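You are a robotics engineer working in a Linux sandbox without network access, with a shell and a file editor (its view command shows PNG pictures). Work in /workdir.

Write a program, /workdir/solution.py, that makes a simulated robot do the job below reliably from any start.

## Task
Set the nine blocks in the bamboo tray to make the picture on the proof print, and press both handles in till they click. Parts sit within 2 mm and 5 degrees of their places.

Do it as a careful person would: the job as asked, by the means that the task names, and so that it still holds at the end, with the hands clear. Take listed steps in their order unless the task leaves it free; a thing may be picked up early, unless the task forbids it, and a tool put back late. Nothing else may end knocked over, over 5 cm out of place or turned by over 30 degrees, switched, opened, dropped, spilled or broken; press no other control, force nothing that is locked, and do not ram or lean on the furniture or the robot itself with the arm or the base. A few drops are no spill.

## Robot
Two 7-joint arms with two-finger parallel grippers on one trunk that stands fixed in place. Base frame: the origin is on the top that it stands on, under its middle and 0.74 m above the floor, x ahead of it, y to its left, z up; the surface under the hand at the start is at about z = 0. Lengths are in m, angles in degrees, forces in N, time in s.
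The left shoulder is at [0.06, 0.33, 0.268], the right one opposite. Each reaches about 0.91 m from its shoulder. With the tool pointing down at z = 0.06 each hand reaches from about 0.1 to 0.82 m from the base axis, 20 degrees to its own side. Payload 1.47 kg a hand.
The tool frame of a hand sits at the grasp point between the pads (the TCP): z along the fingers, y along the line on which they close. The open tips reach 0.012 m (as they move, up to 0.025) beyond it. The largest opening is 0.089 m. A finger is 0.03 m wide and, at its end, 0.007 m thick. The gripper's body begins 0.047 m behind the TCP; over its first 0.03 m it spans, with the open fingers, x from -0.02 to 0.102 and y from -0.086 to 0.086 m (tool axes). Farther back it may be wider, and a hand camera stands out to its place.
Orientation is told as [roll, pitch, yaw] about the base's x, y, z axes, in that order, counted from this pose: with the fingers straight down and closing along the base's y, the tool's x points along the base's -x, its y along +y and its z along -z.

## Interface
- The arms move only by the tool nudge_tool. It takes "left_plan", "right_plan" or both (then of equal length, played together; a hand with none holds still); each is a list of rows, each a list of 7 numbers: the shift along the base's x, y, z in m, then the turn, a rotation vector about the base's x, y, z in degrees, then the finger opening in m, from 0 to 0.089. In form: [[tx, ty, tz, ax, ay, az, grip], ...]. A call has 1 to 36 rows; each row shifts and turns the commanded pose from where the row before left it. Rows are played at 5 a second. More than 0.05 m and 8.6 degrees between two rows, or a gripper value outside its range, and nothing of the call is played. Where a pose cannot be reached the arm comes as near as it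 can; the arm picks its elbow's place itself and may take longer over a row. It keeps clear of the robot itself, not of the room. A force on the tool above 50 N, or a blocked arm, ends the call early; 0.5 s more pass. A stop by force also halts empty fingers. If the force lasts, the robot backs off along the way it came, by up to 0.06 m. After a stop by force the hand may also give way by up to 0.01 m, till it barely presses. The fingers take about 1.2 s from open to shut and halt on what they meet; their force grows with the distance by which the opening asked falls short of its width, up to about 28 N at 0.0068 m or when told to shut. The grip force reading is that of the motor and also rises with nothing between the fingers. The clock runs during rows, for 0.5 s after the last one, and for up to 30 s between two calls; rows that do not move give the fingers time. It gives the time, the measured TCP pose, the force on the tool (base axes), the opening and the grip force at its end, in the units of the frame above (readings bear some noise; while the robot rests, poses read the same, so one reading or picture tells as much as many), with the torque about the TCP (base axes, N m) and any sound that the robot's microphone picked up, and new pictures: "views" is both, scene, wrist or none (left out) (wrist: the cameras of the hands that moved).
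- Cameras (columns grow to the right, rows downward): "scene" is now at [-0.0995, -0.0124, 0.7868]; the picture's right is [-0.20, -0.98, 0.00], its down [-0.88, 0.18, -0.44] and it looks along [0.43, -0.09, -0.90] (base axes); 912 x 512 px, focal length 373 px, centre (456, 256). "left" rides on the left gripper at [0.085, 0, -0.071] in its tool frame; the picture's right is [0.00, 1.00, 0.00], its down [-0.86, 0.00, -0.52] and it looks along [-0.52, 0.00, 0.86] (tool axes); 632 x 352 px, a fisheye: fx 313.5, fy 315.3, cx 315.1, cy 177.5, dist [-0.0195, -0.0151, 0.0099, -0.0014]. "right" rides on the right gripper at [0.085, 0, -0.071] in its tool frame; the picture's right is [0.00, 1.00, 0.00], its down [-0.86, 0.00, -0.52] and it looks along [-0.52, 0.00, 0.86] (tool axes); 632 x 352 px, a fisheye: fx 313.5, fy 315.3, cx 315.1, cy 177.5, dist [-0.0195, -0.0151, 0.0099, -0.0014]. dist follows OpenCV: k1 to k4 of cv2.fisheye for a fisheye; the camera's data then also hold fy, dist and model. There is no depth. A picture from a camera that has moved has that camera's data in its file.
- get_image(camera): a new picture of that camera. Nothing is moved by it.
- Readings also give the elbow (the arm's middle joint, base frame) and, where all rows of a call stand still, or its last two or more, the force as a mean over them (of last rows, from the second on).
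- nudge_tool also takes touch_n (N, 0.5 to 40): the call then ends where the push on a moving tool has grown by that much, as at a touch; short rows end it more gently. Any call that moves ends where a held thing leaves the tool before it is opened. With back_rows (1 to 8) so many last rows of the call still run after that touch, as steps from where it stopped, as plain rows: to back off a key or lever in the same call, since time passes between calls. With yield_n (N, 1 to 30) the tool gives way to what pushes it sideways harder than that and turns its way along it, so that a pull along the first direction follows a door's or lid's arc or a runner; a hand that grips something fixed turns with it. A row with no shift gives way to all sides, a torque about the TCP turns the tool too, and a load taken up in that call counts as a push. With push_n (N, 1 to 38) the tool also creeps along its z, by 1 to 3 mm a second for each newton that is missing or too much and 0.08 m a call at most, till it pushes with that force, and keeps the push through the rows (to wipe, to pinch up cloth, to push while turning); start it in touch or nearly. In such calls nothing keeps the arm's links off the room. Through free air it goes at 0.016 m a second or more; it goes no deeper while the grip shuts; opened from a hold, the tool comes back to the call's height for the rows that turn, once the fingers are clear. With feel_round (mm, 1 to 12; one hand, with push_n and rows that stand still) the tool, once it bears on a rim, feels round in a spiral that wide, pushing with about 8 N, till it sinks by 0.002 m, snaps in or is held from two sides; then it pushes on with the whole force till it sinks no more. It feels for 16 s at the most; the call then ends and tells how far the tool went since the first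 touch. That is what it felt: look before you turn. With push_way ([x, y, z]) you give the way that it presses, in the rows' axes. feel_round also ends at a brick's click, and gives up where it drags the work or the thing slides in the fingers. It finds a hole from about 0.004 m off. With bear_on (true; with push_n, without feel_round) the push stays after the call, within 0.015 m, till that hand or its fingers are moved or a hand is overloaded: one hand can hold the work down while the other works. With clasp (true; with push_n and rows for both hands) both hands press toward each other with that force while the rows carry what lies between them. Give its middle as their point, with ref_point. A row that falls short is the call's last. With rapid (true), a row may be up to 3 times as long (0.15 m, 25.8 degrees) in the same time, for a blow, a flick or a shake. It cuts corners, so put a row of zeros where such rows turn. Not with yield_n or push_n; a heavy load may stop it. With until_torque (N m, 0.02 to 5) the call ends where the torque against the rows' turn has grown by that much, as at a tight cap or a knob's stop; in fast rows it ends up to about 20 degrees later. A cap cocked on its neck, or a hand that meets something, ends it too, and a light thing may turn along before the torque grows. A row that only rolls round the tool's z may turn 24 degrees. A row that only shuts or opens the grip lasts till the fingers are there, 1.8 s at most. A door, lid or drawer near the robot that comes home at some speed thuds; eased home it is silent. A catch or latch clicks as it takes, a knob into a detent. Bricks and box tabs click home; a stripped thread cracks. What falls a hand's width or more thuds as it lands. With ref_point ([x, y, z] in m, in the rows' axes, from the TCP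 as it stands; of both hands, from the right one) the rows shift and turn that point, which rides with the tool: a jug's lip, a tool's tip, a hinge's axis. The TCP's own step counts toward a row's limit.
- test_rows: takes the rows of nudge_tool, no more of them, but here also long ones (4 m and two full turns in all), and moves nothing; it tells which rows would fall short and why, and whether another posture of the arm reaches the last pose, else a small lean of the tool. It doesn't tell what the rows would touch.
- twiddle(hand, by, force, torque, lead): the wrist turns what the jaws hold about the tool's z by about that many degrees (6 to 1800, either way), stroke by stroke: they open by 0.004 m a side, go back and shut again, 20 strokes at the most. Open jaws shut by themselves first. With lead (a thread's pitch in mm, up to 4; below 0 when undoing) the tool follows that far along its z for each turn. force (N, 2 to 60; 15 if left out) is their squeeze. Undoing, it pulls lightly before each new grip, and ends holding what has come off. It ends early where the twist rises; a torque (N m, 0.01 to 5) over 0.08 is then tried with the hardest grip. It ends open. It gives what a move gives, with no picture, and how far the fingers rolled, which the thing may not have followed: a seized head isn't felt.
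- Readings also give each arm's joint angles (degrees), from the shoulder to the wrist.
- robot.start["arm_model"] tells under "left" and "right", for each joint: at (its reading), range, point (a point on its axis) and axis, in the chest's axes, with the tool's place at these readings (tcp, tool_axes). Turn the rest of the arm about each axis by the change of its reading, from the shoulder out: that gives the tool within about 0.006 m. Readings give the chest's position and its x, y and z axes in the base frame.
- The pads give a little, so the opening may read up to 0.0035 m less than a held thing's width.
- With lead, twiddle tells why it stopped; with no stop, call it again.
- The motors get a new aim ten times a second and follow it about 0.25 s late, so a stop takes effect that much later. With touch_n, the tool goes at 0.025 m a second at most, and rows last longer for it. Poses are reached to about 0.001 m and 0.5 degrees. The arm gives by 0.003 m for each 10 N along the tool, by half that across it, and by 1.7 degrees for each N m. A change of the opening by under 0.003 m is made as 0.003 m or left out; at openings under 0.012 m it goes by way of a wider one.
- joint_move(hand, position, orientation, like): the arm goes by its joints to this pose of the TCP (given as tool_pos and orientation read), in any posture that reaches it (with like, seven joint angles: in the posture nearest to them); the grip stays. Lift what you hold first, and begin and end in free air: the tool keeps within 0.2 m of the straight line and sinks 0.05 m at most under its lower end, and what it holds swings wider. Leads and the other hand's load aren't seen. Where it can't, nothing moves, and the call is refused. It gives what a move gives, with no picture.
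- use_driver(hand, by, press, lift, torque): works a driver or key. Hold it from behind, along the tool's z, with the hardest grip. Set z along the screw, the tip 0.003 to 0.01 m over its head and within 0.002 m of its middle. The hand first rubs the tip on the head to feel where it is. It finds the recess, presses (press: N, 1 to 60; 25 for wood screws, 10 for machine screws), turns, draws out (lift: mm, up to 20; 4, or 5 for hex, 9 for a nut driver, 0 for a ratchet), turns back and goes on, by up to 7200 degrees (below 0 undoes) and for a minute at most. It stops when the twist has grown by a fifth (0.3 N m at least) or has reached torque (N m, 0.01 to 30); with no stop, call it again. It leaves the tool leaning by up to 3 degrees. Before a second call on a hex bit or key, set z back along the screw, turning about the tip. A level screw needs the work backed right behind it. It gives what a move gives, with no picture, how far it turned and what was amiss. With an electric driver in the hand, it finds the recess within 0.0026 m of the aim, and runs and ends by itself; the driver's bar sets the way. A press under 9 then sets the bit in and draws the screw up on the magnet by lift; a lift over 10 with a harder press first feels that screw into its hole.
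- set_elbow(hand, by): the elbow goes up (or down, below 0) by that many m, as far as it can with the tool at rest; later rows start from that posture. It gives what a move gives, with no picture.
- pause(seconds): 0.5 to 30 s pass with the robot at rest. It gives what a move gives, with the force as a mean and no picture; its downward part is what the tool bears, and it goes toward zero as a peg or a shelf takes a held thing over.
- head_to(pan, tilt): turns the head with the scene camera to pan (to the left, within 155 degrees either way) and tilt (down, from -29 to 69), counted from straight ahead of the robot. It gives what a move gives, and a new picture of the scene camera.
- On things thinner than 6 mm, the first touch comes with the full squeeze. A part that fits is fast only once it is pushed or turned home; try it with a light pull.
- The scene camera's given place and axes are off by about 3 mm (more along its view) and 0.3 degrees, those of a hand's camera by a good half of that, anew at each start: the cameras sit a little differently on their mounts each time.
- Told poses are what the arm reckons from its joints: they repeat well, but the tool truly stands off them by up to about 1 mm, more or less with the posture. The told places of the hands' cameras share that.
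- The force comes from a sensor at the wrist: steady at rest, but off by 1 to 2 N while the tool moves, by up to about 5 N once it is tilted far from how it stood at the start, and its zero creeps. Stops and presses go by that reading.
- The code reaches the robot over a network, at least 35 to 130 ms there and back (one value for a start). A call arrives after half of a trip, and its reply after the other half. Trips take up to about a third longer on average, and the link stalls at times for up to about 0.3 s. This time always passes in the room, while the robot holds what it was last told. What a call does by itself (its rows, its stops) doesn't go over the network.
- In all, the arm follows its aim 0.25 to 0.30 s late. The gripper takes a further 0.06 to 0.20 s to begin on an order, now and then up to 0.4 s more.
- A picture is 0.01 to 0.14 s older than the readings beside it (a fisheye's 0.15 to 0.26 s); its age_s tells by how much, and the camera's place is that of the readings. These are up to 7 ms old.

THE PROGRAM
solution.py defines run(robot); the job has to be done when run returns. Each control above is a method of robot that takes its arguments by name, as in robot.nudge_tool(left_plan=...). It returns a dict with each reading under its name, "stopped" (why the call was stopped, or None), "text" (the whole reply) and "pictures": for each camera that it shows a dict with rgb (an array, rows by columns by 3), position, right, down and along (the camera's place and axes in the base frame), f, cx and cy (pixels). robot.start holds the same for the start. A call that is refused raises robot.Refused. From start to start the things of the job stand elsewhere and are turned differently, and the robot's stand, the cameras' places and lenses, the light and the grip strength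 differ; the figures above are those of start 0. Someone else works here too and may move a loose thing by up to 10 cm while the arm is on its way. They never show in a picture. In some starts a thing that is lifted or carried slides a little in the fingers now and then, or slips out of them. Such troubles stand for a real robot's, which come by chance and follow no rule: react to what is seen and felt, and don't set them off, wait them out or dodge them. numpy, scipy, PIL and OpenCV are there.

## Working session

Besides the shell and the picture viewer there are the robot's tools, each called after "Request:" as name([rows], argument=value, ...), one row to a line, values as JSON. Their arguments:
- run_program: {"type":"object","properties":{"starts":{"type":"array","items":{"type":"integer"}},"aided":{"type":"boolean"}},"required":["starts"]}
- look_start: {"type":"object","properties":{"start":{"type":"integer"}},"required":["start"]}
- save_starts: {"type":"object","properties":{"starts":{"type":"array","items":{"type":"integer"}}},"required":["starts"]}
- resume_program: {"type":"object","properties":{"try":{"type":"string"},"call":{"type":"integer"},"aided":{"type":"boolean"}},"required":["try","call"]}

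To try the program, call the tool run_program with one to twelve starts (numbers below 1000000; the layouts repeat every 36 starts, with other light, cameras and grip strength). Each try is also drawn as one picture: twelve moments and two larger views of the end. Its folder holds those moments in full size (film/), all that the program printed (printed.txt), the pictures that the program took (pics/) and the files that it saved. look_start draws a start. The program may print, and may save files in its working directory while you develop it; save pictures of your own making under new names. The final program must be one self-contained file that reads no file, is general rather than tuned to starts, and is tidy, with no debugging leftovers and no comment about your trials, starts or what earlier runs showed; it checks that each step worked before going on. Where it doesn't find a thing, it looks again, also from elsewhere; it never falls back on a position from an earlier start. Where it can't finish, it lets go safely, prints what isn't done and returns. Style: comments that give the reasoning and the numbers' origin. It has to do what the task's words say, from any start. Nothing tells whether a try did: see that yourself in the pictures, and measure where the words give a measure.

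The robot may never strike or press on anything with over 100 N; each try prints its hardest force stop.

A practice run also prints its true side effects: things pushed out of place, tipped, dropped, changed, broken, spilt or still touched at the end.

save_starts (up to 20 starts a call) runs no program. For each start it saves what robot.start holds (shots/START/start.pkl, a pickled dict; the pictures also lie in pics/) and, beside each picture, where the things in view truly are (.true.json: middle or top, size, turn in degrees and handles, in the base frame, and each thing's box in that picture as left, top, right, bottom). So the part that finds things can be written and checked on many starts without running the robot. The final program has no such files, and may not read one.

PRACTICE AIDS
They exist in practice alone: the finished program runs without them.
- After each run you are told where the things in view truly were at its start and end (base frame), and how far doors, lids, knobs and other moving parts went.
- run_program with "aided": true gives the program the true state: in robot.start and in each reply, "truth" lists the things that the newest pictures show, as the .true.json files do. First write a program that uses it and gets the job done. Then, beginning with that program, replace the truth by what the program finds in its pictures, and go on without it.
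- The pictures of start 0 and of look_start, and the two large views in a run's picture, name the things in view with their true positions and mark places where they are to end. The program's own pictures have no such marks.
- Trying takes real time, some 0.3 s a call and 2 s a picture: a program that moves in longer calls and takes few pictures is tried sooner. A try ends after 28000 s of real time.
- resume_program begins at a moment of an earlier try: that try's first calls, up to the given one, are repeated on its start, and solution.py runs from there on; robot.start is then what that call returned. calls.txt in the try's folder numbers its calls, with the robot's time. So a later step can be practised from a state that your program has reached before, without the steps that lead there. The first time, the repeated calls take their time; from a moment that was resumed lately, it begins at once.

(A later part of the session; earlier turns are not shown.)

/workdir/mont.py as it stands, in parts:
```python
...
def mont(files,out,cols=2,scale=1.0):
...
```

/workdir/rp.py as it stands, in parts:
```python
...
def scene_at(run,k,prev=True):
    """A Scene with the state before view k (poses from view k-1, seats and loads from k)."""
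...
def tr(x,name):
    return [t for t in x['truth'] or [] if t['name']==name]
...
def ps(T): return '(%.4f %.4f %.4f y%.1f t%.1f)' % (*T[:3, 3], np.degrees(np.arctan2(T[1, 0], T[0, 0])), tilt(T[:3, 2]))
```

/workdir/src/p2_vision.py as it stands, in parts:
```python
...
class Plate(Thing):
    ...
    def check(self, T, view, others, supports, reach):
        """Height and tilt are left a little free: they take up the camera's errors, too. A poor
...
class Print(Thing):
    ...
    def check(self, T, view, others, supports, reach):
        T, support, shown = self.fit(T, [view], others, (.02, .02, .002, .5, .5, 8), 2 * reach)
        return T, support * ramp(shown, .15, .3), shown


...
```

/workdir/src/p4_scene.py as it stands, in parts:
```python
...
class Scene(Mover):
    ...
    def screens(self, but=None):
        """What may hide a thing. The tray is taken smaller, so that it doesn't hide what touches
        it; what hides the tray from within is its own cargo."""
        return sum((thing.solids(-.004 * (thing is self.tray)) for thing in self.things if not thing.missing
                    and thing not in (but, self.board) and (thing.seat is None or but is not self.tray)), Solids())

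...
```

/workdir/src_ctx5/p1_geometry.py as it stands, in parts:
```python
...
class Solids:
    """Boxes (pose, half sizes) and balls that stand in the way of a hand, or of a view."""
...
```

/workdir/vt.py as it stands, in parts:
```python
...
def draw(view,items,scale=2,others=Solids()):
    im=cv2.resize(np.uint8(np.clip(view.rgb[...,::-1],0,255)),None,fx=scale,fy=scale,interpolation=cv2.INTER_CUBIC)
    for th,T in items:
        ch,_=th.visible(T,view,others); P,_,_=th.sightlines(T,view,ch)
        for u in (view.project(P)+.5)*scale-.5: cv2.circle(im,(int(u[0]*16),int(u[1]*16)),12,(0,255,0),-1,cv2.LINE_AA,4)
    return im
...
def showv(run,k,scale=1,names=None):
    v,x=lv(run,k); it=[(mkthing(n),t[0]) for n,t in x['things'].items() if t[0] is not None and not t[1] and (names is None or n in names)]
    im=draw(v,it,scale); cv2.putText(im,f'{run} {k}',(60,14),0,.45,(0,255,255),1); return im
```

```bash
cd /workdir; awk '$1>630 && $1<680' runs/020_start5/log.txt | cut -c1-250; awk '$1>1180 && $1<1200' runs/020_start5/log.txt | cut -c1-250; awk -F'[ :]+' '{print}' runs/020_start5/calls.txt | sed -n '455,480p' | cut -c1-260
```

```text
 641.4   REFUSED 423 right it found no way there; from [-76.1, 96.0, 113.4, 164.3, -68.9, 102.0, -0.9] like [-93. 104. 116. 169. -67. 108. -14.]
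 641.4   TROUBLE joint_move was refused: it found no way there; nothing moved
 650.1   CALL 426 nudge_tool ["right hand out of reach, approached as far as the arm can: row 1 (row 1: the arm would meet the robot's body; short by 0.014 m and 0.0 degrees)"] None [0.2695, 0.3599, 0.4] [0.2556, -0.2594, 0.1096]
 659.3   PROUD [-0.2  0.2  0.3  0.2  0.2  0.3 -0.3  0.5 42.8]
 659.3   UNSEAT pink 
 662.5 view 62 call 431 right eye [ 0.272 -0.148  0.298] 0.5s found pink(0.2552 -0.2593 0.0278 y-89.9 t0.2)err 0.2 -0.3 -1.2 yaw 0.1 tilt 0
 662.5 == PICK pink
 673.6 view 63 call 437 right eye [ 0.34  -0.261  0.178] 0.3s
 676.5 view 64 call 440 right eye [ 0.34  -0.261  0.151] 0.1s
 676.5   close_on right pink (0.2549 -0.2595 0.0282 y-89.9 t0.1) err -0.1 -0.5 -0.8 yaw 0.1 tilt 0 cost 40 yaw -0 lean 0 at [0.    0.    0.022] open 0.053
1184.4   CALL 728 nudge_tool ["right hand out of reach, approached as far as the arm can: row 1 (row 1: the arm would meet the robot's body; short by 0.014 m and 0.0 degrees)"] None [0.27, 0.3601, 0.4001] [0.2551, -0.2605, 0.1103]
1193.6   PROUD [ 0.3  0.2  0.5  0.4  0.7  0.7  0.8  0.7 43.7]
1193.6   UNSEAT pink 
1196.9 view 89 call 733 right eye [ 0.367 -0.245  0.298] 0.3s found pink(0.2552 -0.2600 0.0274 y-89.9 t0.3)err 0.2 0.0 -1.6 yaw 0.1 tilt 0
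1196.9 == PICK pink
455 696.9 s nudge_tool
456 697.8 s nudge_tool
457 698.7 s nudge_tool
458 699.6 s nudge_tool
459 702.0 s nudge_tool
460 703.1 s nudge_tool
461 705.1 s nudge_tool
462 706.2 s pause
463 706.4 s get_image
464 707.9 s nudge_tool
465 710.5 s joint_move
466 711.6 s pause
467 711.8 s get_image
468 716.5 s joint_move
469 718.0 s joint_move
470 719.6 s nudge_tool
471 721.0 s nudge_tool
472 723.9 s nudge_tool
473 725.8 s nudge_tool
474 727.5 s nudge_tool
475 728.4 s nudge_tool
476 729.7 s nudge_tool
477 732.6 s nudge_tool
478 734.6 s nudge_tool
479 736.2 s nudge_tool
480 737.2 s nudge_tool
```

```bash
cd /workdir; for s in 1 6 7; do echo "--- $s"; grep -E "PICK|TROUBLE|DRAG|dragged|SET ASIDE|INSPECT|SEAT" runs/020_start$s/log.txt | cut -c1-130 | awk '{printf "%s | ", $0} /SEAT/{print ""}' | tr -s ' ' | cut -c1-700; done
```

```text
--- 1
 87.0 == PICK teal | 131.7 SEAT teal err 0.5 0.8 -1.0 yaw 0.5 tilt 1 | 
 133.5 == PICK blue | 174.7 SEAT blue err 0.4 0.3 -0.9 yaw 0.5 tilt 1 | 
 177.2 == PICK orange | 215.8 TROUBLE the block in row 2, column 3 slipped out of the fingers | 219.3 == PICK purple | 246.5 TROUBLE the block in row 3, column 2 slipped out of the fingers | 249.7 == PICK red | 301.5 SEAT red err 0.7 -0.8 -0.7 yaw -0.4 tilt 1 | 
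 303.4 == PICK pink | 372.9 SEAT pink err 0.2 -0.0 -0.5 yaw 0.6 tilt 1 | 
 374.7 == PICK white | 401.1 TROUBLE the block in row 1, column 2 slipped out of the fingers | 404.2 == PICK yellow | 451.1 SEAT yellow err 0.5 -0.2 -0.1 yaw 0.6 tilt 1 | 
 452.8 == PICK purple | 510.9 TROUBLE the block in row 3, column 2 is not seen in its pocket | 517.6 == PICK orange | 562.3 SEAT orange err 0.8 0.6 -0.7 yaw 0.5 tilt 1 | 
 563.9 == PICK green | 609.5 SEAT green err 0.7 0.5 -1.4 yaw -0.4 tilt 1 | 
 611.1 == PICK white | 654.9 TROUBLE the tray is not where it was | 654.9 SET ASIDE white | 670.1 == PICK white | 702.1 TROUBLE the tray is not where it was | 702.1 SET ASIDE white | 716.3 == PICK white | 761.2 TROUBLE the tray is not where it was | 761.2 SET ASIDE white | 776.0 == PICK white | 814.5 TROUBLE the tray is not where it was | 814.5 SET ASIDE white | 828.9 == PICK white | 867.6 TROUBLE the tray is not where it was | 867.6 SET ASIDE white | 882.5 == PICK purple | 951.2 SEAT purple err 0.3 1.1 -0.7 yaw -0.4 tilt 1 | 
 953.0 == PICK white | 1021.8 TROUBLE the block in row 1, column 2 does not go in | 1022.8 == PICK white | 1071.3 SEAT white err 0.6 0.9 -1.4 yaw -0.3 tilt 1 | 
1073.0 == INSPECT | 1155.6 == PICK handle 2 | 1206.9 TROUBLE the right arm came out in another posture | 1252.0 SEAT handle 2 err -0.4 -0.2 -0.8 yaw -0.4 tilt 1 | 
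1253.0 == PICK handle 1 | 1253.0 TROUBLE joint_move was refused: it found no way there; nothing moved | 1334.2 SEAT handle 1 err 0.5 -0.8 -0.8 yaw 0.7 tilt 1 | 
1335.2 == INSPECT | 
--- 6
 85.4 == PICK green | 136.2 TROUBLE the block in row 2, column 1 slipped out of the fingers | 139.2 == PICK teal | 190.2 SEAT teal err 0.2 1.1 -0.7 yaw 0.0 tilt 0 | 
 193.1 == PICK blue | 298.4 TROUBLE the block in row 1, column 1 does not go in | 299.4 == PICK purple | 351.0 SEAT purple err -0.1 1.0 -0.7 yaw -1.0 tilt 0 | 
 354.7 == PICK pink | 420.0 SEAT pink err -0.7 1.0 -1.7 yaw -0.9 tilt 0 | 
 423.3 == PICK green | 486.9 SEAT green err 0.2 0.1 -0.9 yaw -1.0 tilt 0 | 
 490.0 == PICK red | 510.9 TROUBLE the block in row 2, column 2 slipped out of the fingers | 513.8 == PICK yellow | 538.0 TROUBLE the block in row 1, column 3 slipped out of the fingers | 555.6 == PICK back | 616.0 SET ASIDE back | 639.1 == PICK orange | 686.2 SEAT orange err -1.4 -0.6 -0.8 yaw 0.0 tilt 0 | 
 690.0 == PICK white | 734.0 SEAT white err -2.0 0.5 -0.8 yaw 0.0 tilt 0 | 
 736.8 == PICK blue | 797.8 SEAT blue err -0.6 -1.0 -1.1 yaw 0.0 tilt 0 | 
 801.1 == PICK red | 861.5 SEAT red err -2.0 -0.9 -0.9 yaw 0.0 tilt 0 | 
 865.5 == PICK yellow | 910.9 SEAT yellow err -0.8 -1.1 -1.2 yaw -0.0 tilt 0 | 
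 914.7 == INSPECT | 1053.2 == PICK handle 2 | 1136.8 TROUBLE the handle 2 slipped out of the fingers | 1142.1 == PICK handle 1 | 1174.6 TROUBLE joint_move was refused: it found no way there; nothing moved | 1237.8 SEAT handle 1 err -0.1 0.5 -1.6 yaw -0.0 tilt 0 | 
1238.8 == PICK handle 2 | 1269.9 TROUBLE the handle 2 cannot be seated from this grasp | 1269.9 SET ASIDE handle 2 | 1275.4 TROUBLE the handle 2 slipped out of the fingers | 1279.0 == PICK handle 2 | 1314.1 TROUBLE joint_move was refused: it found no way there; nothing moved | 1321.5 TROUBLE the left arm came out in another posture | 1389.2 SEAT handle 2 err -1.0 -0.4 -1.8 yaw -0.1 tilt 1 | 
1392.6 == INSPECT | 
--- 7
 76.4 == PICK back | 183.0 TROUBLE joint_move was refused: it found no way there; nothing moved | 260.8 TROUBLE no clear way for the right arm | 260.8 TROUBLE no clear way for the right arm | 283.1 TROUBLE the block that lies face down is nowhere to be seen | 283.1 == PICK blue | 336.6 SEAT blue err -0.3 -0.0 -0.9 yaw -0.1 tilt 0 | 
 338.5 == PICK green | 384.4 SEAT green err -0.7 0.9 -1.4 yaw -0.0 tilt 0 | 
 386.1 == PICK teal | 404.6 TROUBLE no clear way for the right arm | 404.6 SET ASIDE teal | 441.1 == PICK purple | 522.8 SEAT purple err 0.4 0.1 -1.2 yaw -0.1 tilt 0 | 
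 524.6 == PICK pink | 569.8 SEAT pink err -1.2 0.0 -1.4 yaw -0.2 tilt 0 | 
 571.5 == PICK yellow | 611.2 SEAT yellow err -0.3 -0.4 -1.5 yaw -0.2 tilt 0 | 
 613.1 == PICK orange | 667.3 SEAT orange err -1.2 -0.2 -1.6 yaw -0.3 tilt 0 | 
 669.1 == PICK white | 715.7 SEAT white err -1.2 -0.3 -1.5 yaw -0.3 tilt 0 | 
 717.5 == PICK red | 772.0 SEAT red err -0.3 -1.4 -1.7 yaw -0.2 tilt 0 | 
 773.5 == PICK teal | 816.9 SEAT teal err -1.2 -1.0 -1.4 yaw -0.2 tilt 0 | 
 818.7 == INSPECT | 904.4 == PICK handle 1 | 918.7 DRAG handle 1 (0.4030 -0.2994 0.0181 y3.1 t90.0) err 0.0 -0.4 0.1 yaw 0.1 tilt 90 | 959.7 dragged to (0.4230 -0.2994 0.0181 y3.1 t90.0) | 1026.9 TROUBLE joint_move was refused: it found no way there; nothing moved | 1054.6 SEAT handle 1 err -1.1 1.5 -2.0 yaw -0.1 tilt 0 | 
1055.6 == PICK handle 2 | 1062.1 TROUBLE joint_move was refused: it found no way there; nothing moved | 1160.1 SEAT handle 2 err -1.2 1.3 -1.5 yaw -0.1 tilt 0 | 
1161.1 == INSPECT | 
```

```bash
cd /workdir; awk '$1>450 && $1<720' runs/020_start1/log.txt | cut -c1-250 | grep -v "^ *[0-9.]* *CALL" | head -80
```

```text
 451.1 view 50 call 296 right eye [ 0.333 -0.053  0.152] 0.3s
 451.1   SEAT yellow err 0.5 -0.2 -0.1 yaw 0.6 tilt 1
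 452.8 == PICK purple
 466.1 view 51 call 303 right eye [ 0.369 -0.248  0.182] 0.3s
 468.9 view 52 call 306 right eye [ 0.356 -0.249  0.155] 0.2s
 468.9   close_on right purple (0.3340 -0.1640 0.0356 y-1.4 t10.3) err 0.0 1.0 -0.4 yaw -0.4 tilt 12 cost 0 yaw 180 lean 0 at [0.    0.    0.022] open 0.060
 479.4 view 53 call 314 right eye [ 0.353 -0.256  0.183] 0.2s
 479.4   in hand change [ 1.1  0.6  0.1 -0.1 -1.3  0.2] err 0.3 -0.3 0.2 yaw 0.6 tilt 3 tray (0.3533 -0.1114 0.0252 y-1.5 t0.6)
 487.1   touch z 0.0535 off [-0.1 -0.6 -0.4 -0.1  0.3 -0.4] F [0.  0.5 0.9] True
 488.2 view 54 call 321 right eye [ 0.35  -0.253  0.125] 0.2s
 488.2   in hand change [ 0.6 -0.2 -1.3 -0.  -0.4 -0. ] err -0.7 -0.6 1.2 yaw 0.1 tilt 3 tray (0.3527 -0.1110 0.0253 y-1.4 t0.6)
 488.2   OFF [ 2.02  1.   -0.24 -0.29 -0.25  0.49]
 493.9   touch z 0.0511 off [ 0.6  0.1 -2.2 -0.  -0.1  0.1] F [-0.6 -0.2  0.8] True
 495.0 view 55 call 328 right eye [ 0.353 -0.252  0.123] 0.2s
 495.0   in hand change [ 0.3 -0.   0.1 -0.   0.2  0.1] err -0.1 -0.1 0.1 yaw 0.4 tilt 2 tray (0.3528 -0.1111 0.0252 y-1.4 t0.7)
 495.0   OFF [-0.47  0.1   2.19  0.38  0.15  0.2 ]
 499.9   touch z 0.0540 off [-0.3 -0.3  0.7  0.1  0.1  0.3] F [-0.5 -0.5  0.6] True
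 501.0 view 56 call 335 right eye [ 0.353 -0.252  0.126] 0.2s
 501.0   in hand change [-0.3 -0.5 -0.7 -0.1  0.4  0.4] err -0.3 0.0 0.7 yaw -0.5 tilt 2 tray (0.3531 -0.1106 0.0254 y-1.4 t0.7)
 501.0   OFF [ 0.03 -0.1  -0.7   0.3  -0.21  0.1 ]
 506.7   touch z 0.0508 off [ 0.2  0.1 -2.6  0.1  0.5 -0. ] F [-0.1  0.1  0.4] True
 510.9 view 57 call 344 right eye [ 0.353 -0.254  0.152] 1.8s LOST purple
 510.9   TROUBLE the block in row 3, column 2 is not seen in its pocket
 517.6 view 58 call 348 right eye [ 0.459 -0.203  0.297] 0.7s found purple(0.3534 -0.1720 0.0284 y-0.4 t2.4)err 1.4 0.0 0.4 yaw 0.6 tilt 1
 517.6 == PICK orange
 526.0 view 59 call 352 right eye [ 0.292 -0.122  0.192] 0.3s MOVED 19 board(0.3116 -0.3867 0.0210 y-89.8 t0.0)
 528.6 view 60 call 355 right eye [ 0.297 -0.123  0.169] 0.2s
 528.6   close_on right orange (0.2475 -0.0762 0.0348 y148.1 t10.4) err -0.5 0.8 -2.2 yaw 1.1 tilt 10 cost 0 yaw 90 lean 0 at [0.    0.    0.022] open 0.060
 543.8 view 61 call 364 right eye [ 0.33  -0.111  0.184] 0.2s
 543.8   in hand change [ 2.  -0.2 -1.   0.   0.3 -0.1] err -0.4 0.9 0.3 yaw 0.6 tilt 1 tray (0.3538 -0.1112 0.0250 y-1.5 t0.7)
 551.0   touch z 0.0524 off [ 0.5  0.2  0.7  0.3 -0.1  0.1] F [-0.3  0.1  0.7] True
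 552.1 view 62 call 371 right eye [ 0.332 -0.11   0.123] 0.2s
 552.1   in hand change [ 0.2  0.1 -0.3 -0.  -0.1  0. ] err -0.6 0.2 0.4 yaw 0.6 tilt 0 tray (0.3539 -0.1110 0.0253 y-1.5 t0.8)
 552.1   OFF [-1.03 -2.73 -0.26  0.17  0.48 -0.03]
 558.1   touch z 0.0489 off [-0.3  0.5 -3.4 -0.1  0.2  0. ] F [-0.2  0.3  0.6] True
 562.3 view 63 call 380 right eye [ 0.332 -0.112  0.15 ] 0.2s
 562.3   SEAT orange err 0.8 0.6 -0.7 yaw 0.5 tilt 1
 563.9 == PICK green
 575.4 view 64 call 388 right eye [ 0.069 -0.11   0.178] 0.4s
 578.6 view 65 call 391 right eye [ 0.069 -0.104  0.128] 0.3s
 578.6   close_on right green (0.0363 -0.1820 0.0061 y156.0 t0.5) err 0.3 1.0 0.1 yaw -0.0 tilt 0 cost 0 yaw 180 lean 0 at [0.    0.    0.022] open 0.060
 591.6 view 66 call 399 right eye [ 0.295 -0.194  0.183] 0.2s
 591.6   in hand change [-0.2 -0.1  0.1 -0.   0.3  0.1] err 0.2 0.1 0.0 yaw -0.5 tilt 1 tray (0.3539 -0.1109 0.0250 y-1.4 t0.7)
 598.8   touch z 0.0545 off [ 0.3 -0.   0.2  0.1  0.3 -0.1] F [-0.4  0.4  0.7] True
 599.9 view 67 call 406 right eye [ 0.293 -0.195  0.124] 0.2s
 599.9   in hand change [ 0.1  0.3 -0.6 -0.  -0.2  0.1] err 0.5 -0.6 0.6 yaw -0.5 tilt 1 tray (0.3533 -0.1110 0.0253 y-1.4 t0.7)
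 599.9   OFF [ 1.89 -0.25 -0.22 -0.15 -0.34  0.14]
 605.7   touch z 0.0512 off [ 0.  -0.6 -3.1 -0.3  0.   0.4] F [-0.2  0.1  0.2] True
 609.5 view 68 call 415 right eye [ 0.295 -0.195  0.151] 0.2s
 609.5   SEAT green err 0.7 0.5 -1.4 yaw -0.4 tilt 1
 611.1 == PICK white
 617.5 view 69 call 421 right eye [0.382 0.078 0.178] 0.3s
 620.6 view 70 call 424 right eye [0.387 0.076 0.139] 0.3s
 620.6   close_on right white (0.3123 0.0370 0.0170 y-152.6 t0.1) err 0.3 -0.0 0.0 yaw 0.4 tilt 0 cost 0 yaw 90 lean 0 at [0.    0.    0.022] open 0.060
 634.2 view 71 call 433 right eye [ 0.271 -0.051  0.184] 0.2s
 634.2   in hand change [ 1.   0.  -1.1  0.   0.9  0.1] err -0.8 0.9 0.4 yaw 0.3 tilt 0 tray (0.3539 -0.1109 0.0247 y-1.4 t0.8)
 641.3   touch z 0.0543 off [-0.5  0.2  2.2  0.3  0.1  0.3] F [-0.6  0.5  0.6] True
 642.4 view 72 call 440 right eye [ 0.272 -0.049  0.123] 0.1s
 642.4   in hand change [-0.4  0.1  0.8  0.  -1.4  0. ] err -1.5 0.9 0.1 yaw -0.1 tilt 0 tray (0.3541 -0.1111 0.0246 y-1.4 t0.9)
 642.4   OFF [-0.35 -3.04 -0.62 -0.01  1.46 -0.23]
 647.5   touch z 0.0539 off [ 0.5 -0.1  0.2  0.1  0.  -0.4] F [-0.5 -0.1  0.9] True
 648.6 view 73 call 447 right eye [ 0.274 -0.051  0.125] 0.3s MOVED 7 purple(0.3493 -0.1657 0.0305 y-0.8 t0.5)err -2.7 6.3 2.5 yaw 0.2 tilt 1
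 648.6   in hand change [ 0.7 -0.  -0.8 -0.   0.   0.1] err -0.6 0.8 -0.3 yaw 0.3 tilt 2 tray (0.3573 -0.1112 0.0246 y-1.4 t0.8)
 648.6   OFF [ 2.35 -0.04  0.22 -0.16 -0.18  0.33]
 653.8   touch z 0.0542 off [ 0.3 -0.   0.2 -0.   0.1 -0.2] F [0.  0.2 0.4] True
 654.9 view 74 call 454 right eye [ 0.277 -0.052  0.125] 0.1s
 654.9   TROUBLE the tray is not where it was
 654.9   SET ASIDE white
 670.1 == PICK white
 673.6 view 75 call 463 right eye [0.187 0.105 0.176] 0.1s
 676.5 view 76 call 466 right eye [0.187 0.104 0.139] 0.2s
 676.5   close_on right white (0.2601 0.0636 0.0169 y-29.9 t0.4) err -0.9 0.6 -0.1 yaw 0.1 tilt 0 cost 0 yaw 90 lean 0 at [0.    0.    0.022] open 0.060
 687.7 view 77 call 474 right eye [ 0.276 -0.052  0.185] 0.2s MOVED 7 purple(0.3525 -0.1706 0.0273 y-0.9 t0.3)err 0.5 1.4 -0.7 yaw 0.1 tilt 1
 687.7   in hand change [ 0.2  0.1  0.   0.  -0.8  0.1] err -0.6 0.1 0.6 yaw -0.4 tilt 1 tray (0.3538 -0.1108 0.0248 y-1.4 t0.7)
 694.6   touch z 0.0542 off [-0.2  0.1  1.   0.3 -0.3  0. ] F [-0.5  0.3  0.2] True
 695.7 view 78 call 481 right eye [ 0.273 -0.048  0.126] 0.2s MOVED 7 purple(0.3494 -0.1660 0.0309 y-0.8 t0.6)err -2.6 6.0 2.9 yaw 0.2 tilt 1
 695.7   in hand change [ 0.5 -0.1 -0.6  0.  -0.2 -0.1] err -1.1 0.8 0.3 yaw -0.3 tilt 1 tray (0.3573 -0.1112 0.0248 y-1.4 t0.8)
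 695.7   OFF [ 3.04 -3.03 -0.31  0.02  0.59 -0.13]
 701.0   touch z 0.0544 off [0.4 1.2 0.5 0.2 0.  0.1] F [-0.3  0.3  0.4] True
 702.1 view 79 call 488 right eye [ 0.277 -0.051  0.127] 0.2s
```

```bash
cd /workdir; cat > tmp/t22.py <<'E'
import sys; sys.path.insert(0,'/workdir')
from rp import *
run=sys.argv[1]; ims=[]
for k in map(int,sys.argv[2:]):
    s,v,x,N=scene_at(run,k,False)
    ims.append(draw(v,[(s.tray,s.tray.pose)],1.5,s.screens(s.tray)))
    print(k,ps(s.tray.pose),[(t['centre'],t['yaw']) for t in tr(x,'bamboo tray')],[(ps(a),b,c) for a,b,c in [s.tray.check(s.tray.pose,v,s.screens(s.tray),None,.004)]])
mont(ims,'tmp/a.jpg',2)
E
python3 tmp/t22.py 020_start1 54 56 57 72 73 74
```

```text
54 (0.3527 -0.1110 0.0253 y-1.4 t0.6) [([0.353, -0.112, 0.018], 178.0)] [('(0.3527 -0.1110 0.0253 y-1.4 t0.6)', np.float64(0.9461693302901766), 0.42592592592592593)]
56 (0.3531 -0.1106 0.0254 y-1.4 t0.7) [([0.353, -0.112, 0.018], 178.0)] [('(0.3531 -0.1106 0.0254 y-1.4 t0.7)', np.float64(0.9505913966332408), 0.4216417910447761)]
57 (0.3531 -0.1109 0.0255 y-1.4 t0.5) [([0.353, -0.112, 0.018], 178.0)] [('(0.3527 -0.1109 0.0255 y-1.5 t0.3)', np.float64(0.8083727364171143), 0.6346153846153846)]
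72 (0.3541 -0.1111 0.0246 y-1.4 t0.9) [([0.353, -0.112, 0.018], 178.0)] [('(0.3542 -0.1111 0.0246 y-1.4 t1.0)', np.float64(0.8191082700066117), 0.14655172413793102)]
73 (0.3573 -0.1112 0.0246 y-1.4 t0.8) [([0.353, -0.112, 0.018], 178.0)] [('(0.3576 -0.1112 0.0245 y-1.4 t0.9)', 0.0, 0.09606986899563319)]
74 (0.3573 -0.1112 0.0246 y-1.4 t0.8) [([0.353, -0.112, 0.018], 178.0)] [('(0.3580 -0.1112 0.0246 y-1.3 t0.9)', 0.0, 0.09130434782608696)]
```

View /workdir/tmp/a.jpg

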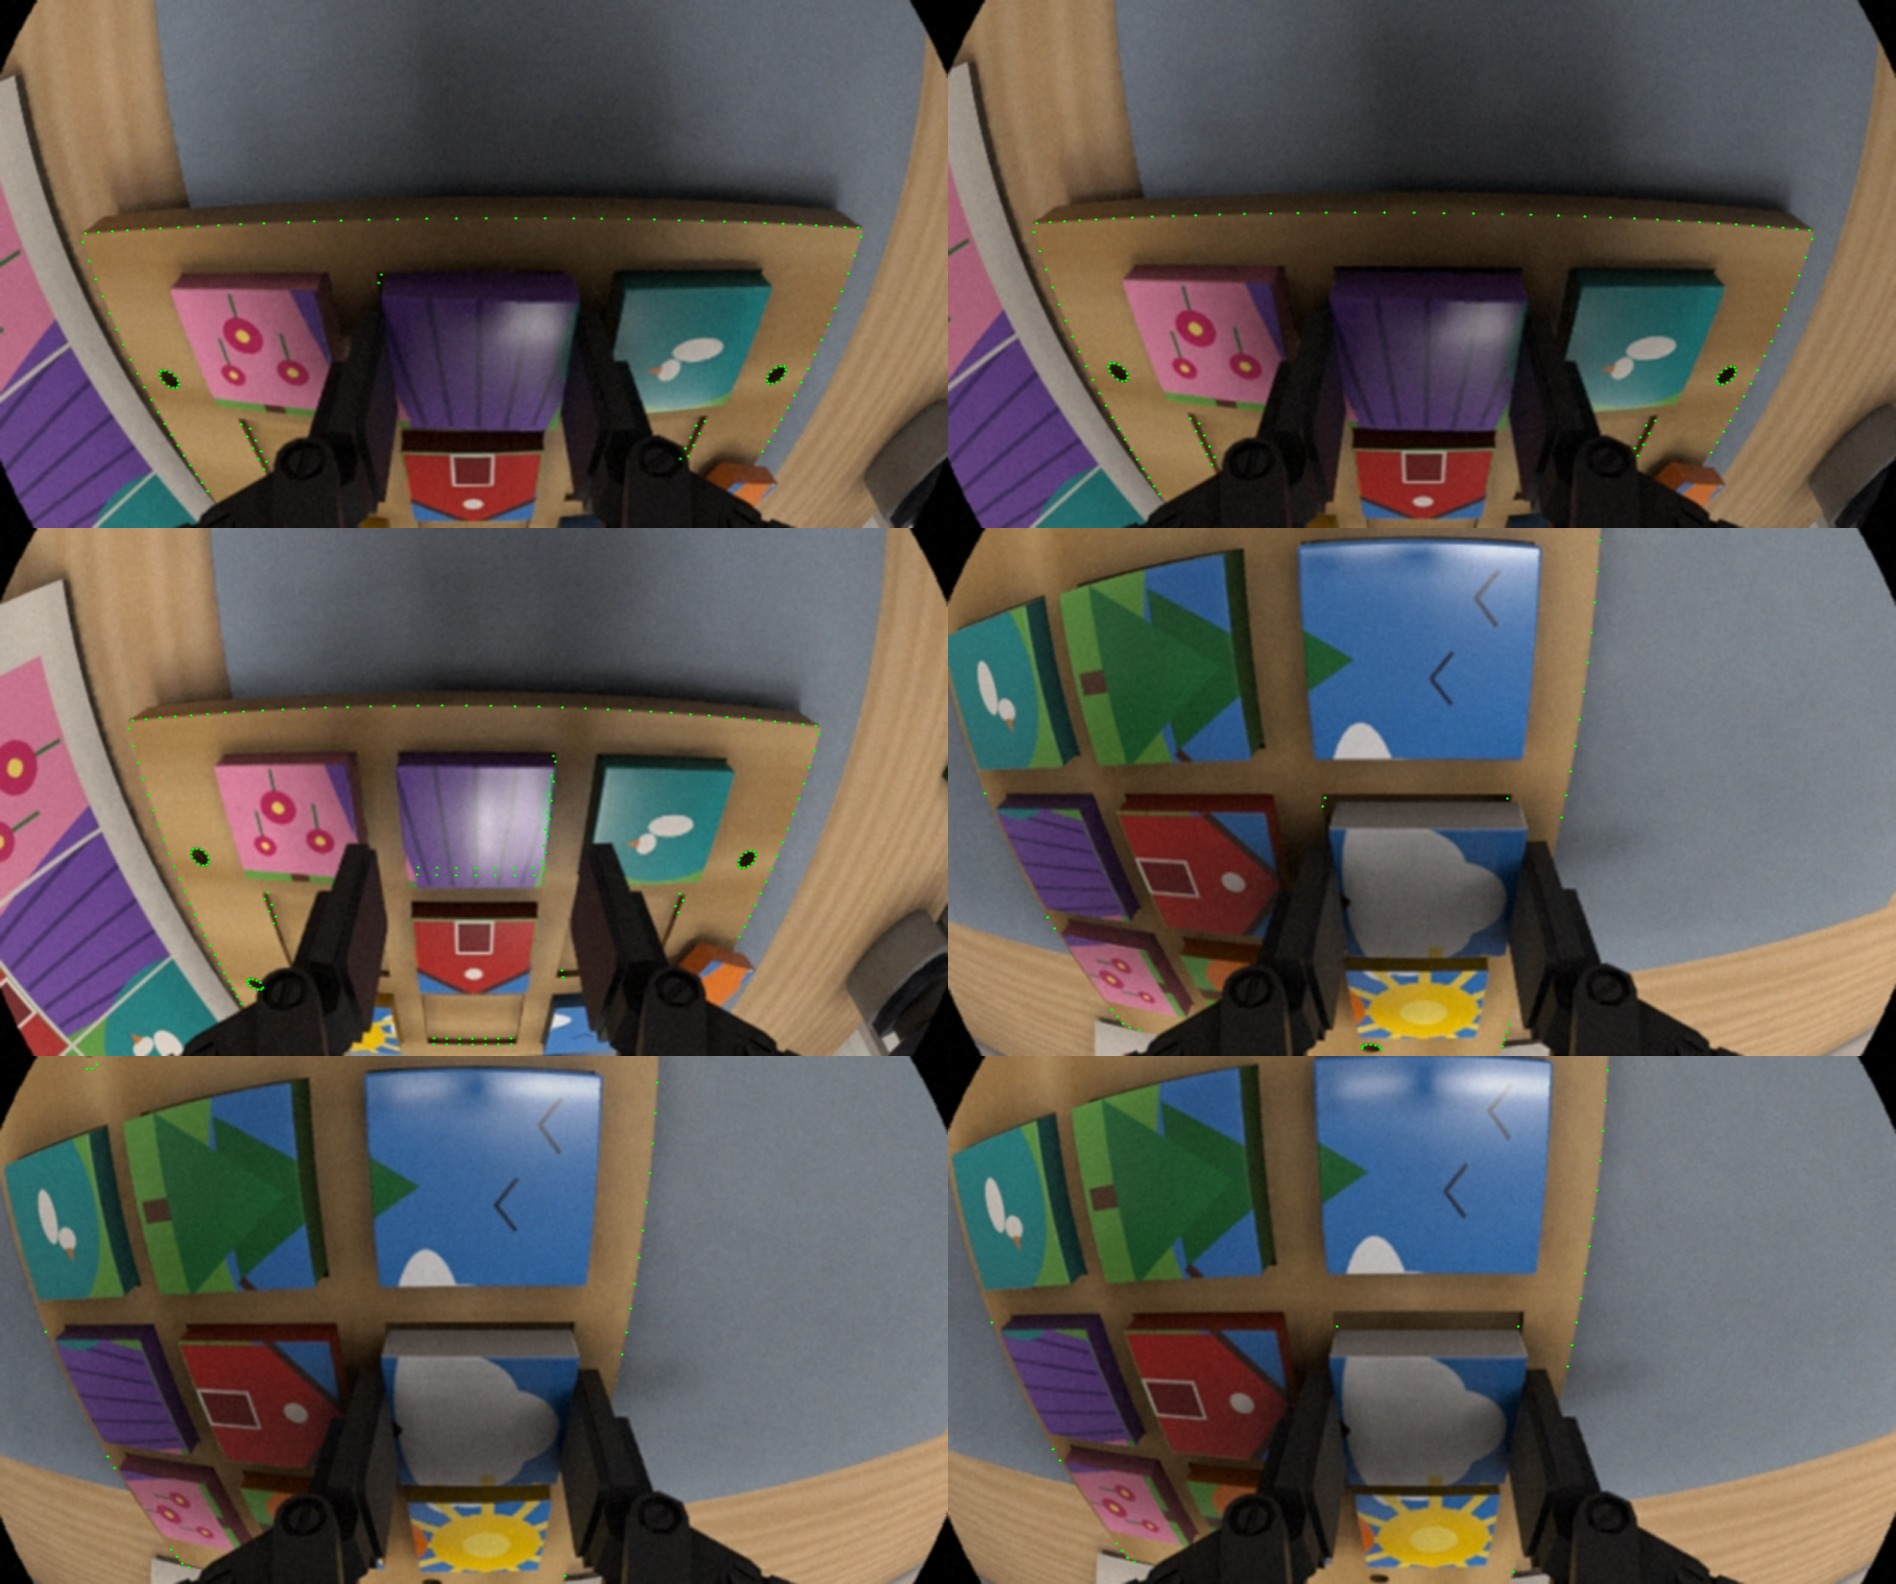

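```bash
cd /workdir; awk '$1>190 && $1<300' runs/020_start6/log.txt | cut -c1-220; echo; awk '$1>60 && $1<100' runs/020_start7/log.txt | cut -c1-420;  awk '$1>250 && $1<290' runs/020_start7/log.txt | cut -c1-220; awk '$1>385 && $1<445' runs/020_start7/log.txt | cut -c1-220
```

```text
 190.2 view 20 call 101 right eye [ 0.254 -0.057  0.155] 1.7s
 190.2   SEAT teal err 0.2 1.1 -0.7 yaw 0.0 tilt 0
 193.1 == PICK blue
 200.6 view 21 call 108 right eye [ 0.188 -0.491  0.176] 3.1s LOST blue
 207.5 view 22 call 111 right eye [ 0.28  -0.466  0.296] 2.7s found blue(0.1866 -0.4080 0.0171 y-177.4 t1.2)err 0.6 -1.0 0.1 yaw -0.4 tilt 0
 219.2 view 23 call 117 right eye [ 0.181 -0.328  0.178] 2.4s
 224.2 view 24 call 120 right eye [ 0.181 -0.323  0.138] 2.2s
 224.2   close_on right blue (0.1867 -0.4067 0.0169 y-177.0 t0.3) err 0.7 0.3 -0.1 yaw -0.0 tilt 0 cost 0 yaw 180 lean 0 at [0.    0.    0.022] open 0.060
 241.0 view 25 call 131 right eye [ 0.292 -0.14   0.182] 1.1s
 241.0   in hand change [-0.1 -0.   1.1 -0.1 -0.6  0.2] err 0.1 0.5 -1.2 yaw -0.3 tilt 0 tray (0.3154 -0.1990 0.0254 y-90.0 t0.2)
 248.8   touch z 0.0558 off [-0.1 -0.   0.5  0.2 -0.3  0.1] F [ 0.1 -0.5  0.5] True
 249.9 view 26 call 138 right eye [ 0.292 -0.137  0.126] 2.0s
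 249.9   in hand change [ 0.9  0.2 -1.5 -0.  -0.7  0. ] err -1.5 0.8 0.6 yaw 0.0 tilt 0 tray (0.3151 -0.1991 0.0256 y-90.0 t0.2)
 249.9   OFF [-0.5  -2.87 -0.56 -0.34  1.02 -0.  ]
 256.8   touch z 0.0551 off [ 0.3  0.2 -0.1  0.3 -0.  -0. ] F [ 0.4  0.1 -0.2] True
 257.8 view 27 call 145 right eye [ 0.294 -0.14   0.126] 1.8s
 257.8   in hand change [ 0.2 -0.  -0.1 -0.   1.1 -0. ] err -0.7 0.3 -0.1 yaw 0.1 tilt 1 tray (0.3155 -0.1991 0.0256 y-90.0 t0.2)
 257.8   OFF [ 0.07 -0.47  0.15 -0.35 -1.03 -0.08]
 264.5   touch z 0.0552 off [ 0.1 -0.4 -0.   0.3  0.  -0.4] F [ 0.  -0.2  0. ] True
 265.6 view 28 call 152 right eye [ 0.292 -0.14   0.125] 1.6s
 265.6   in hand change [ 0.5 -0.2 -0.   0.  -0.3 -0. ] err -0.8 0.5 -0.2 yaw -0.4 tilt 0 tray (0.3152 -0.1992 0.0256 y-90.0 t0.2)
 265.6   OFF [-0.26  0.29  0.36 -0.33  0.26  0.42]
 272.2   touch z 0.0555 off [ 0.3  0.5 -0.1  0.1  0.2  0.3] F [ 0.  -0.4  0.5] True
 273.3 view 29 call 159 right eye [ 0.292 -0.14   0.126] 1.5s
 273.3   in hand change [ 0.1  0.1 -0.4 -0.   0.3  0. ] err -0.5 0.4 -0.8 yaw 0.3 tilt 1 tray (0.3155 -0.1993 0.0256 y-90.0 t0.2)
 273.3   OFF [ 0.64 -0.67 -0.02 -0.14 -0.65 -0.23]
 279.7   touch z 0.0557 off [-0.3 -0.1  0.2  0.1  0.2 -0.3] F [-0.1 -0.2  0.3] True
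 280.8 view 30 call 166 right eye [ 0.293 -0.14   0.126] 1.7s
 280.8   in hand change [ 0.4 -0.1 -0.9  0.  -0.4  0.1] err -0.5 0.6 -0.0 yaw -0.3 tilt 0 tray (0.3153 -0.1991 0.0256 y-90.0 t0.2)
 280.8   OFF [-1.12  0.24 -0.07 -0.14  0.29  0.33]
 287.5   touch z 0.0557 off [-0.6  0.2  0.1 -0.4  0.2  0.2] F [ 0.1 -0.2  0.4] True
 288.6 view 31 call 173 right eye [ 0.291 -0.138  0.126] 1.6s
 288.6   in hand change [ 2.3 -0.1 -2.   0.   1.4 -0.1] err -1.6 0.6 0.9 yaw 0.3 tilt 1 tray (0.3154 -0.1991 0.0256 y-90.0 t0.2)
 288.6   OFF [ 1.66 -0.65 -0.65  0.27 -1.59 -0.23]
 295.2   touch z 0.0544 off [-0.3  0.5 -0.7 -0.3 -0.1 -0.1] F [ 0.2  0.1 -0.2] True
 298.4   TROUBLE the block in row 1, column 1 does not go in
 299.4 == PICK purple

  61.4 view 7 call 24 left eye [0.252 0.333 0.326] 1.1s found purple(0.0902 0.1491 0.0072 y-13.3 t1.8)err 2.2 2.1 1.2 yaw -0.3 tilt 0
  65.7 view 8 call 27 left eye [0.178 0.223 0.325] 1.5s LOST orange
  71.0 view 9 call 30 left eye [0.344 0.261 0.324] 1.9s LOST red found orange(0.2164 0.2335 0.0178 y76.4 t1.8)err 0.4 1.5 0.8 yaw 0.4 tilt 0
  76.4 view 10 call 33 left eye [0.251 0.261 0.297] 1.6s LOST white found red(0.3516 0.3123 0.0177 y145.2 t1.5)err -1.4 -0.7 0.7 yaw 0.2 tilt 0 found back(0.2553 0.3210 0.0192 y40.8 t5.3)err 0.3 0.0 2.2 yaw 88.8 tilt 0
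  76.4 == PICK back
  85.8 view 11 call 38 left eye [0.296 0.259 0.185] 1.1s LOST back
  95.9 view 12 call 43 right eye [ 0.316 -0.221  0.297] 1.4s
 252.1 view 38 call 141 left eye [0.185 0.342 0.297] 1.6s LOST orange
 260.8 view 39 call 146 right eye [-0.099 -0.071  0.298] 1.2s
 260.8   TROUBLE no clear way for the right arm
 260.8   TROUBLE no clear way for the right arm
 283.1 view 40 call 153 left eye [-0.15   0.224  0.297] 0.3s found orange(0.2164 0.2340 0.0177 y76.1 t1.2)err 0.4 2.0 0.7 yaw 0.1 tilt 0
 283.1   TROUBLE the block that lies face down is nowhere to be seen
 283.1 == PICK blue
 386.1 == PICK teal
 393.0 view 52 call 235 right eye [ 0.513 -0.179  0.18 ] 0.4s
 396.2 view 53 call 238 right eye [ 0.513 -0.171  0.14 ] 0.5s
 396.2   close_on right teal (0.4350 -0.1949 0.0172 y-162.5 t0.4) err 1.0 0.1 0.2 yaw -0.5 tilt 0 cost 0 yaw 90 lean 0 at [0.    0.    0.022] open 0.060
 404.6   TROUBLE no clear way for the right arm
 404.6   SET ASIDE teal
 441.1 == PICK purple
```

```bash
cd /workdir; cat > tmp/t23.py <<'E'
import sys; sys.path.insert(0,'/workdir')
from rp import *
ims=[]
for k in (26,28,31):
    s,v,x,N=scene_at('020_start6',k,False)
    ims.append(draw(v,[(s.tray,s.tray.pose),(N['blue'],N['blue'].pose)],1.5,Solids()))
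    print([(t['name'],t['centre'],t['yaw'],t['tilt']) for t in tr(x,'bamboo tray')+tr(x,'blue picture block')])
for k in (9,10,11): ims.append(showv('020_start7',k,1.5))
mont(ims,'tmp/a.jpg',2)
E
python3 tmp/t23.py; grep -E "back|LOST (white|red|orange)|found (white|red|orange)" runs/020_start7/log.txt | cut -c1-330 | head -30
```

```text
[('bamboo tray', [0.315, -0.2, 0.019], -90.0, 0), ('blue picture block', [0.376, -0.137, 0.033], -90.0, 0)]
[('bamboo tray', [0.315, -0.2, 0.019], -90.0, 0), ('blue picture block', [0.376, -0.14, 0.032], -90.0, 0)]
[('bamboo tray', [0.315, -0.2, 0.019], -90.0, 0), ('blue picture block', [0.374, -0.139, 0.033], -90.0, 1)]
  50.4 view 6 call 20 right eye [ 0.208 -0.044  0.325] 5.3s found white(0.2550 0.3187 0.0182 y-47.5 t2.3)err -0.0 -2.3 1.2 yaw 0.5 tilt 0 found yellow(0.4285 0.1971 0.0182 y-119.3 t2.1)err -1.5 -1.9 1.2 yaw -0.3 tilt 0 found red(0.3519 0.3100 0.0180 y144.2 t2.1)err -1.1 -3.0 1.0 yaw -0.8 tilt 0 found orange(0.2157 0.2303 0.0177 
  65.7 view 8 call 27 left eye [0.178 0.223 0.325] 1.5s LOST orange
  71.0 view 9 call 30 left eye [0.344 0.261 0.324] 1.9s LOST red found orange(0.2164 0.2335 0.0178 y76.4 t1.8)err 0.4 1.5 0.8 yaw 0.4 tilt 0
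  76.4 view 10 call 33 left eye [0.251 0.261 0.297] 1.6s LOST white found red(0.3516 0.3123 0.0177 y145.2 t1.5)err -1.4 -0.7 0.7 yaw 0.2 tilt 0 found back(0.2553 0.3210 0.0192 y40.8 t5.3)err 0.3 0.0 2.2 yaw 88.8 tilt 0
  76.4 == PICK back
  85.8 view 11 call 38 left eye [0.296 0.259 0.185] 1.1s LOST back
 115.6 view 16 call 56 left eye [0.324 0.328 0.299] 0.4s found white(0.2554 0.3206 0.0204 y-48.3 t6.2)err 0.4 -0.4 3.4 yaw -0.3 tilt 0
 119.2 view 17 call 59 left eye [0.19  0.162 0.298] 1.0s LOST orange
 140.0 view 21 call 72 right eye [ 0.249 -0.055  0.295] 0.6s found orange(0.2164 0.2340 0.0177 y76.1 t1.2)err 0.4 2.0 0.7 yaw 0.1 tilt 0
 169.4 view 25 call 91 left eye [0.059 0.15  0.298] 1.3s LOST purple found back(0.0869 0.1461 0.0074 y76.4 t2.6)err -1.1 -0.9 1.4 yaw 89.4 tilt 0
 178.4 view 26 call 96 left eye [0.012 0.161 0.181] 1.3s LOST back
 252.1 view 38 call 141 left eye [0.185 0.342 0.297] 1.6s LOST orange
 283.1 view 40 call 153 left eye [-0.15   0.224  0.297] 0.3s found orange(0.2164 0.2340 0.0177 y76.1 t1.2)err 0.4 2.0 0.7 yaw 0.1 tilt 0
```

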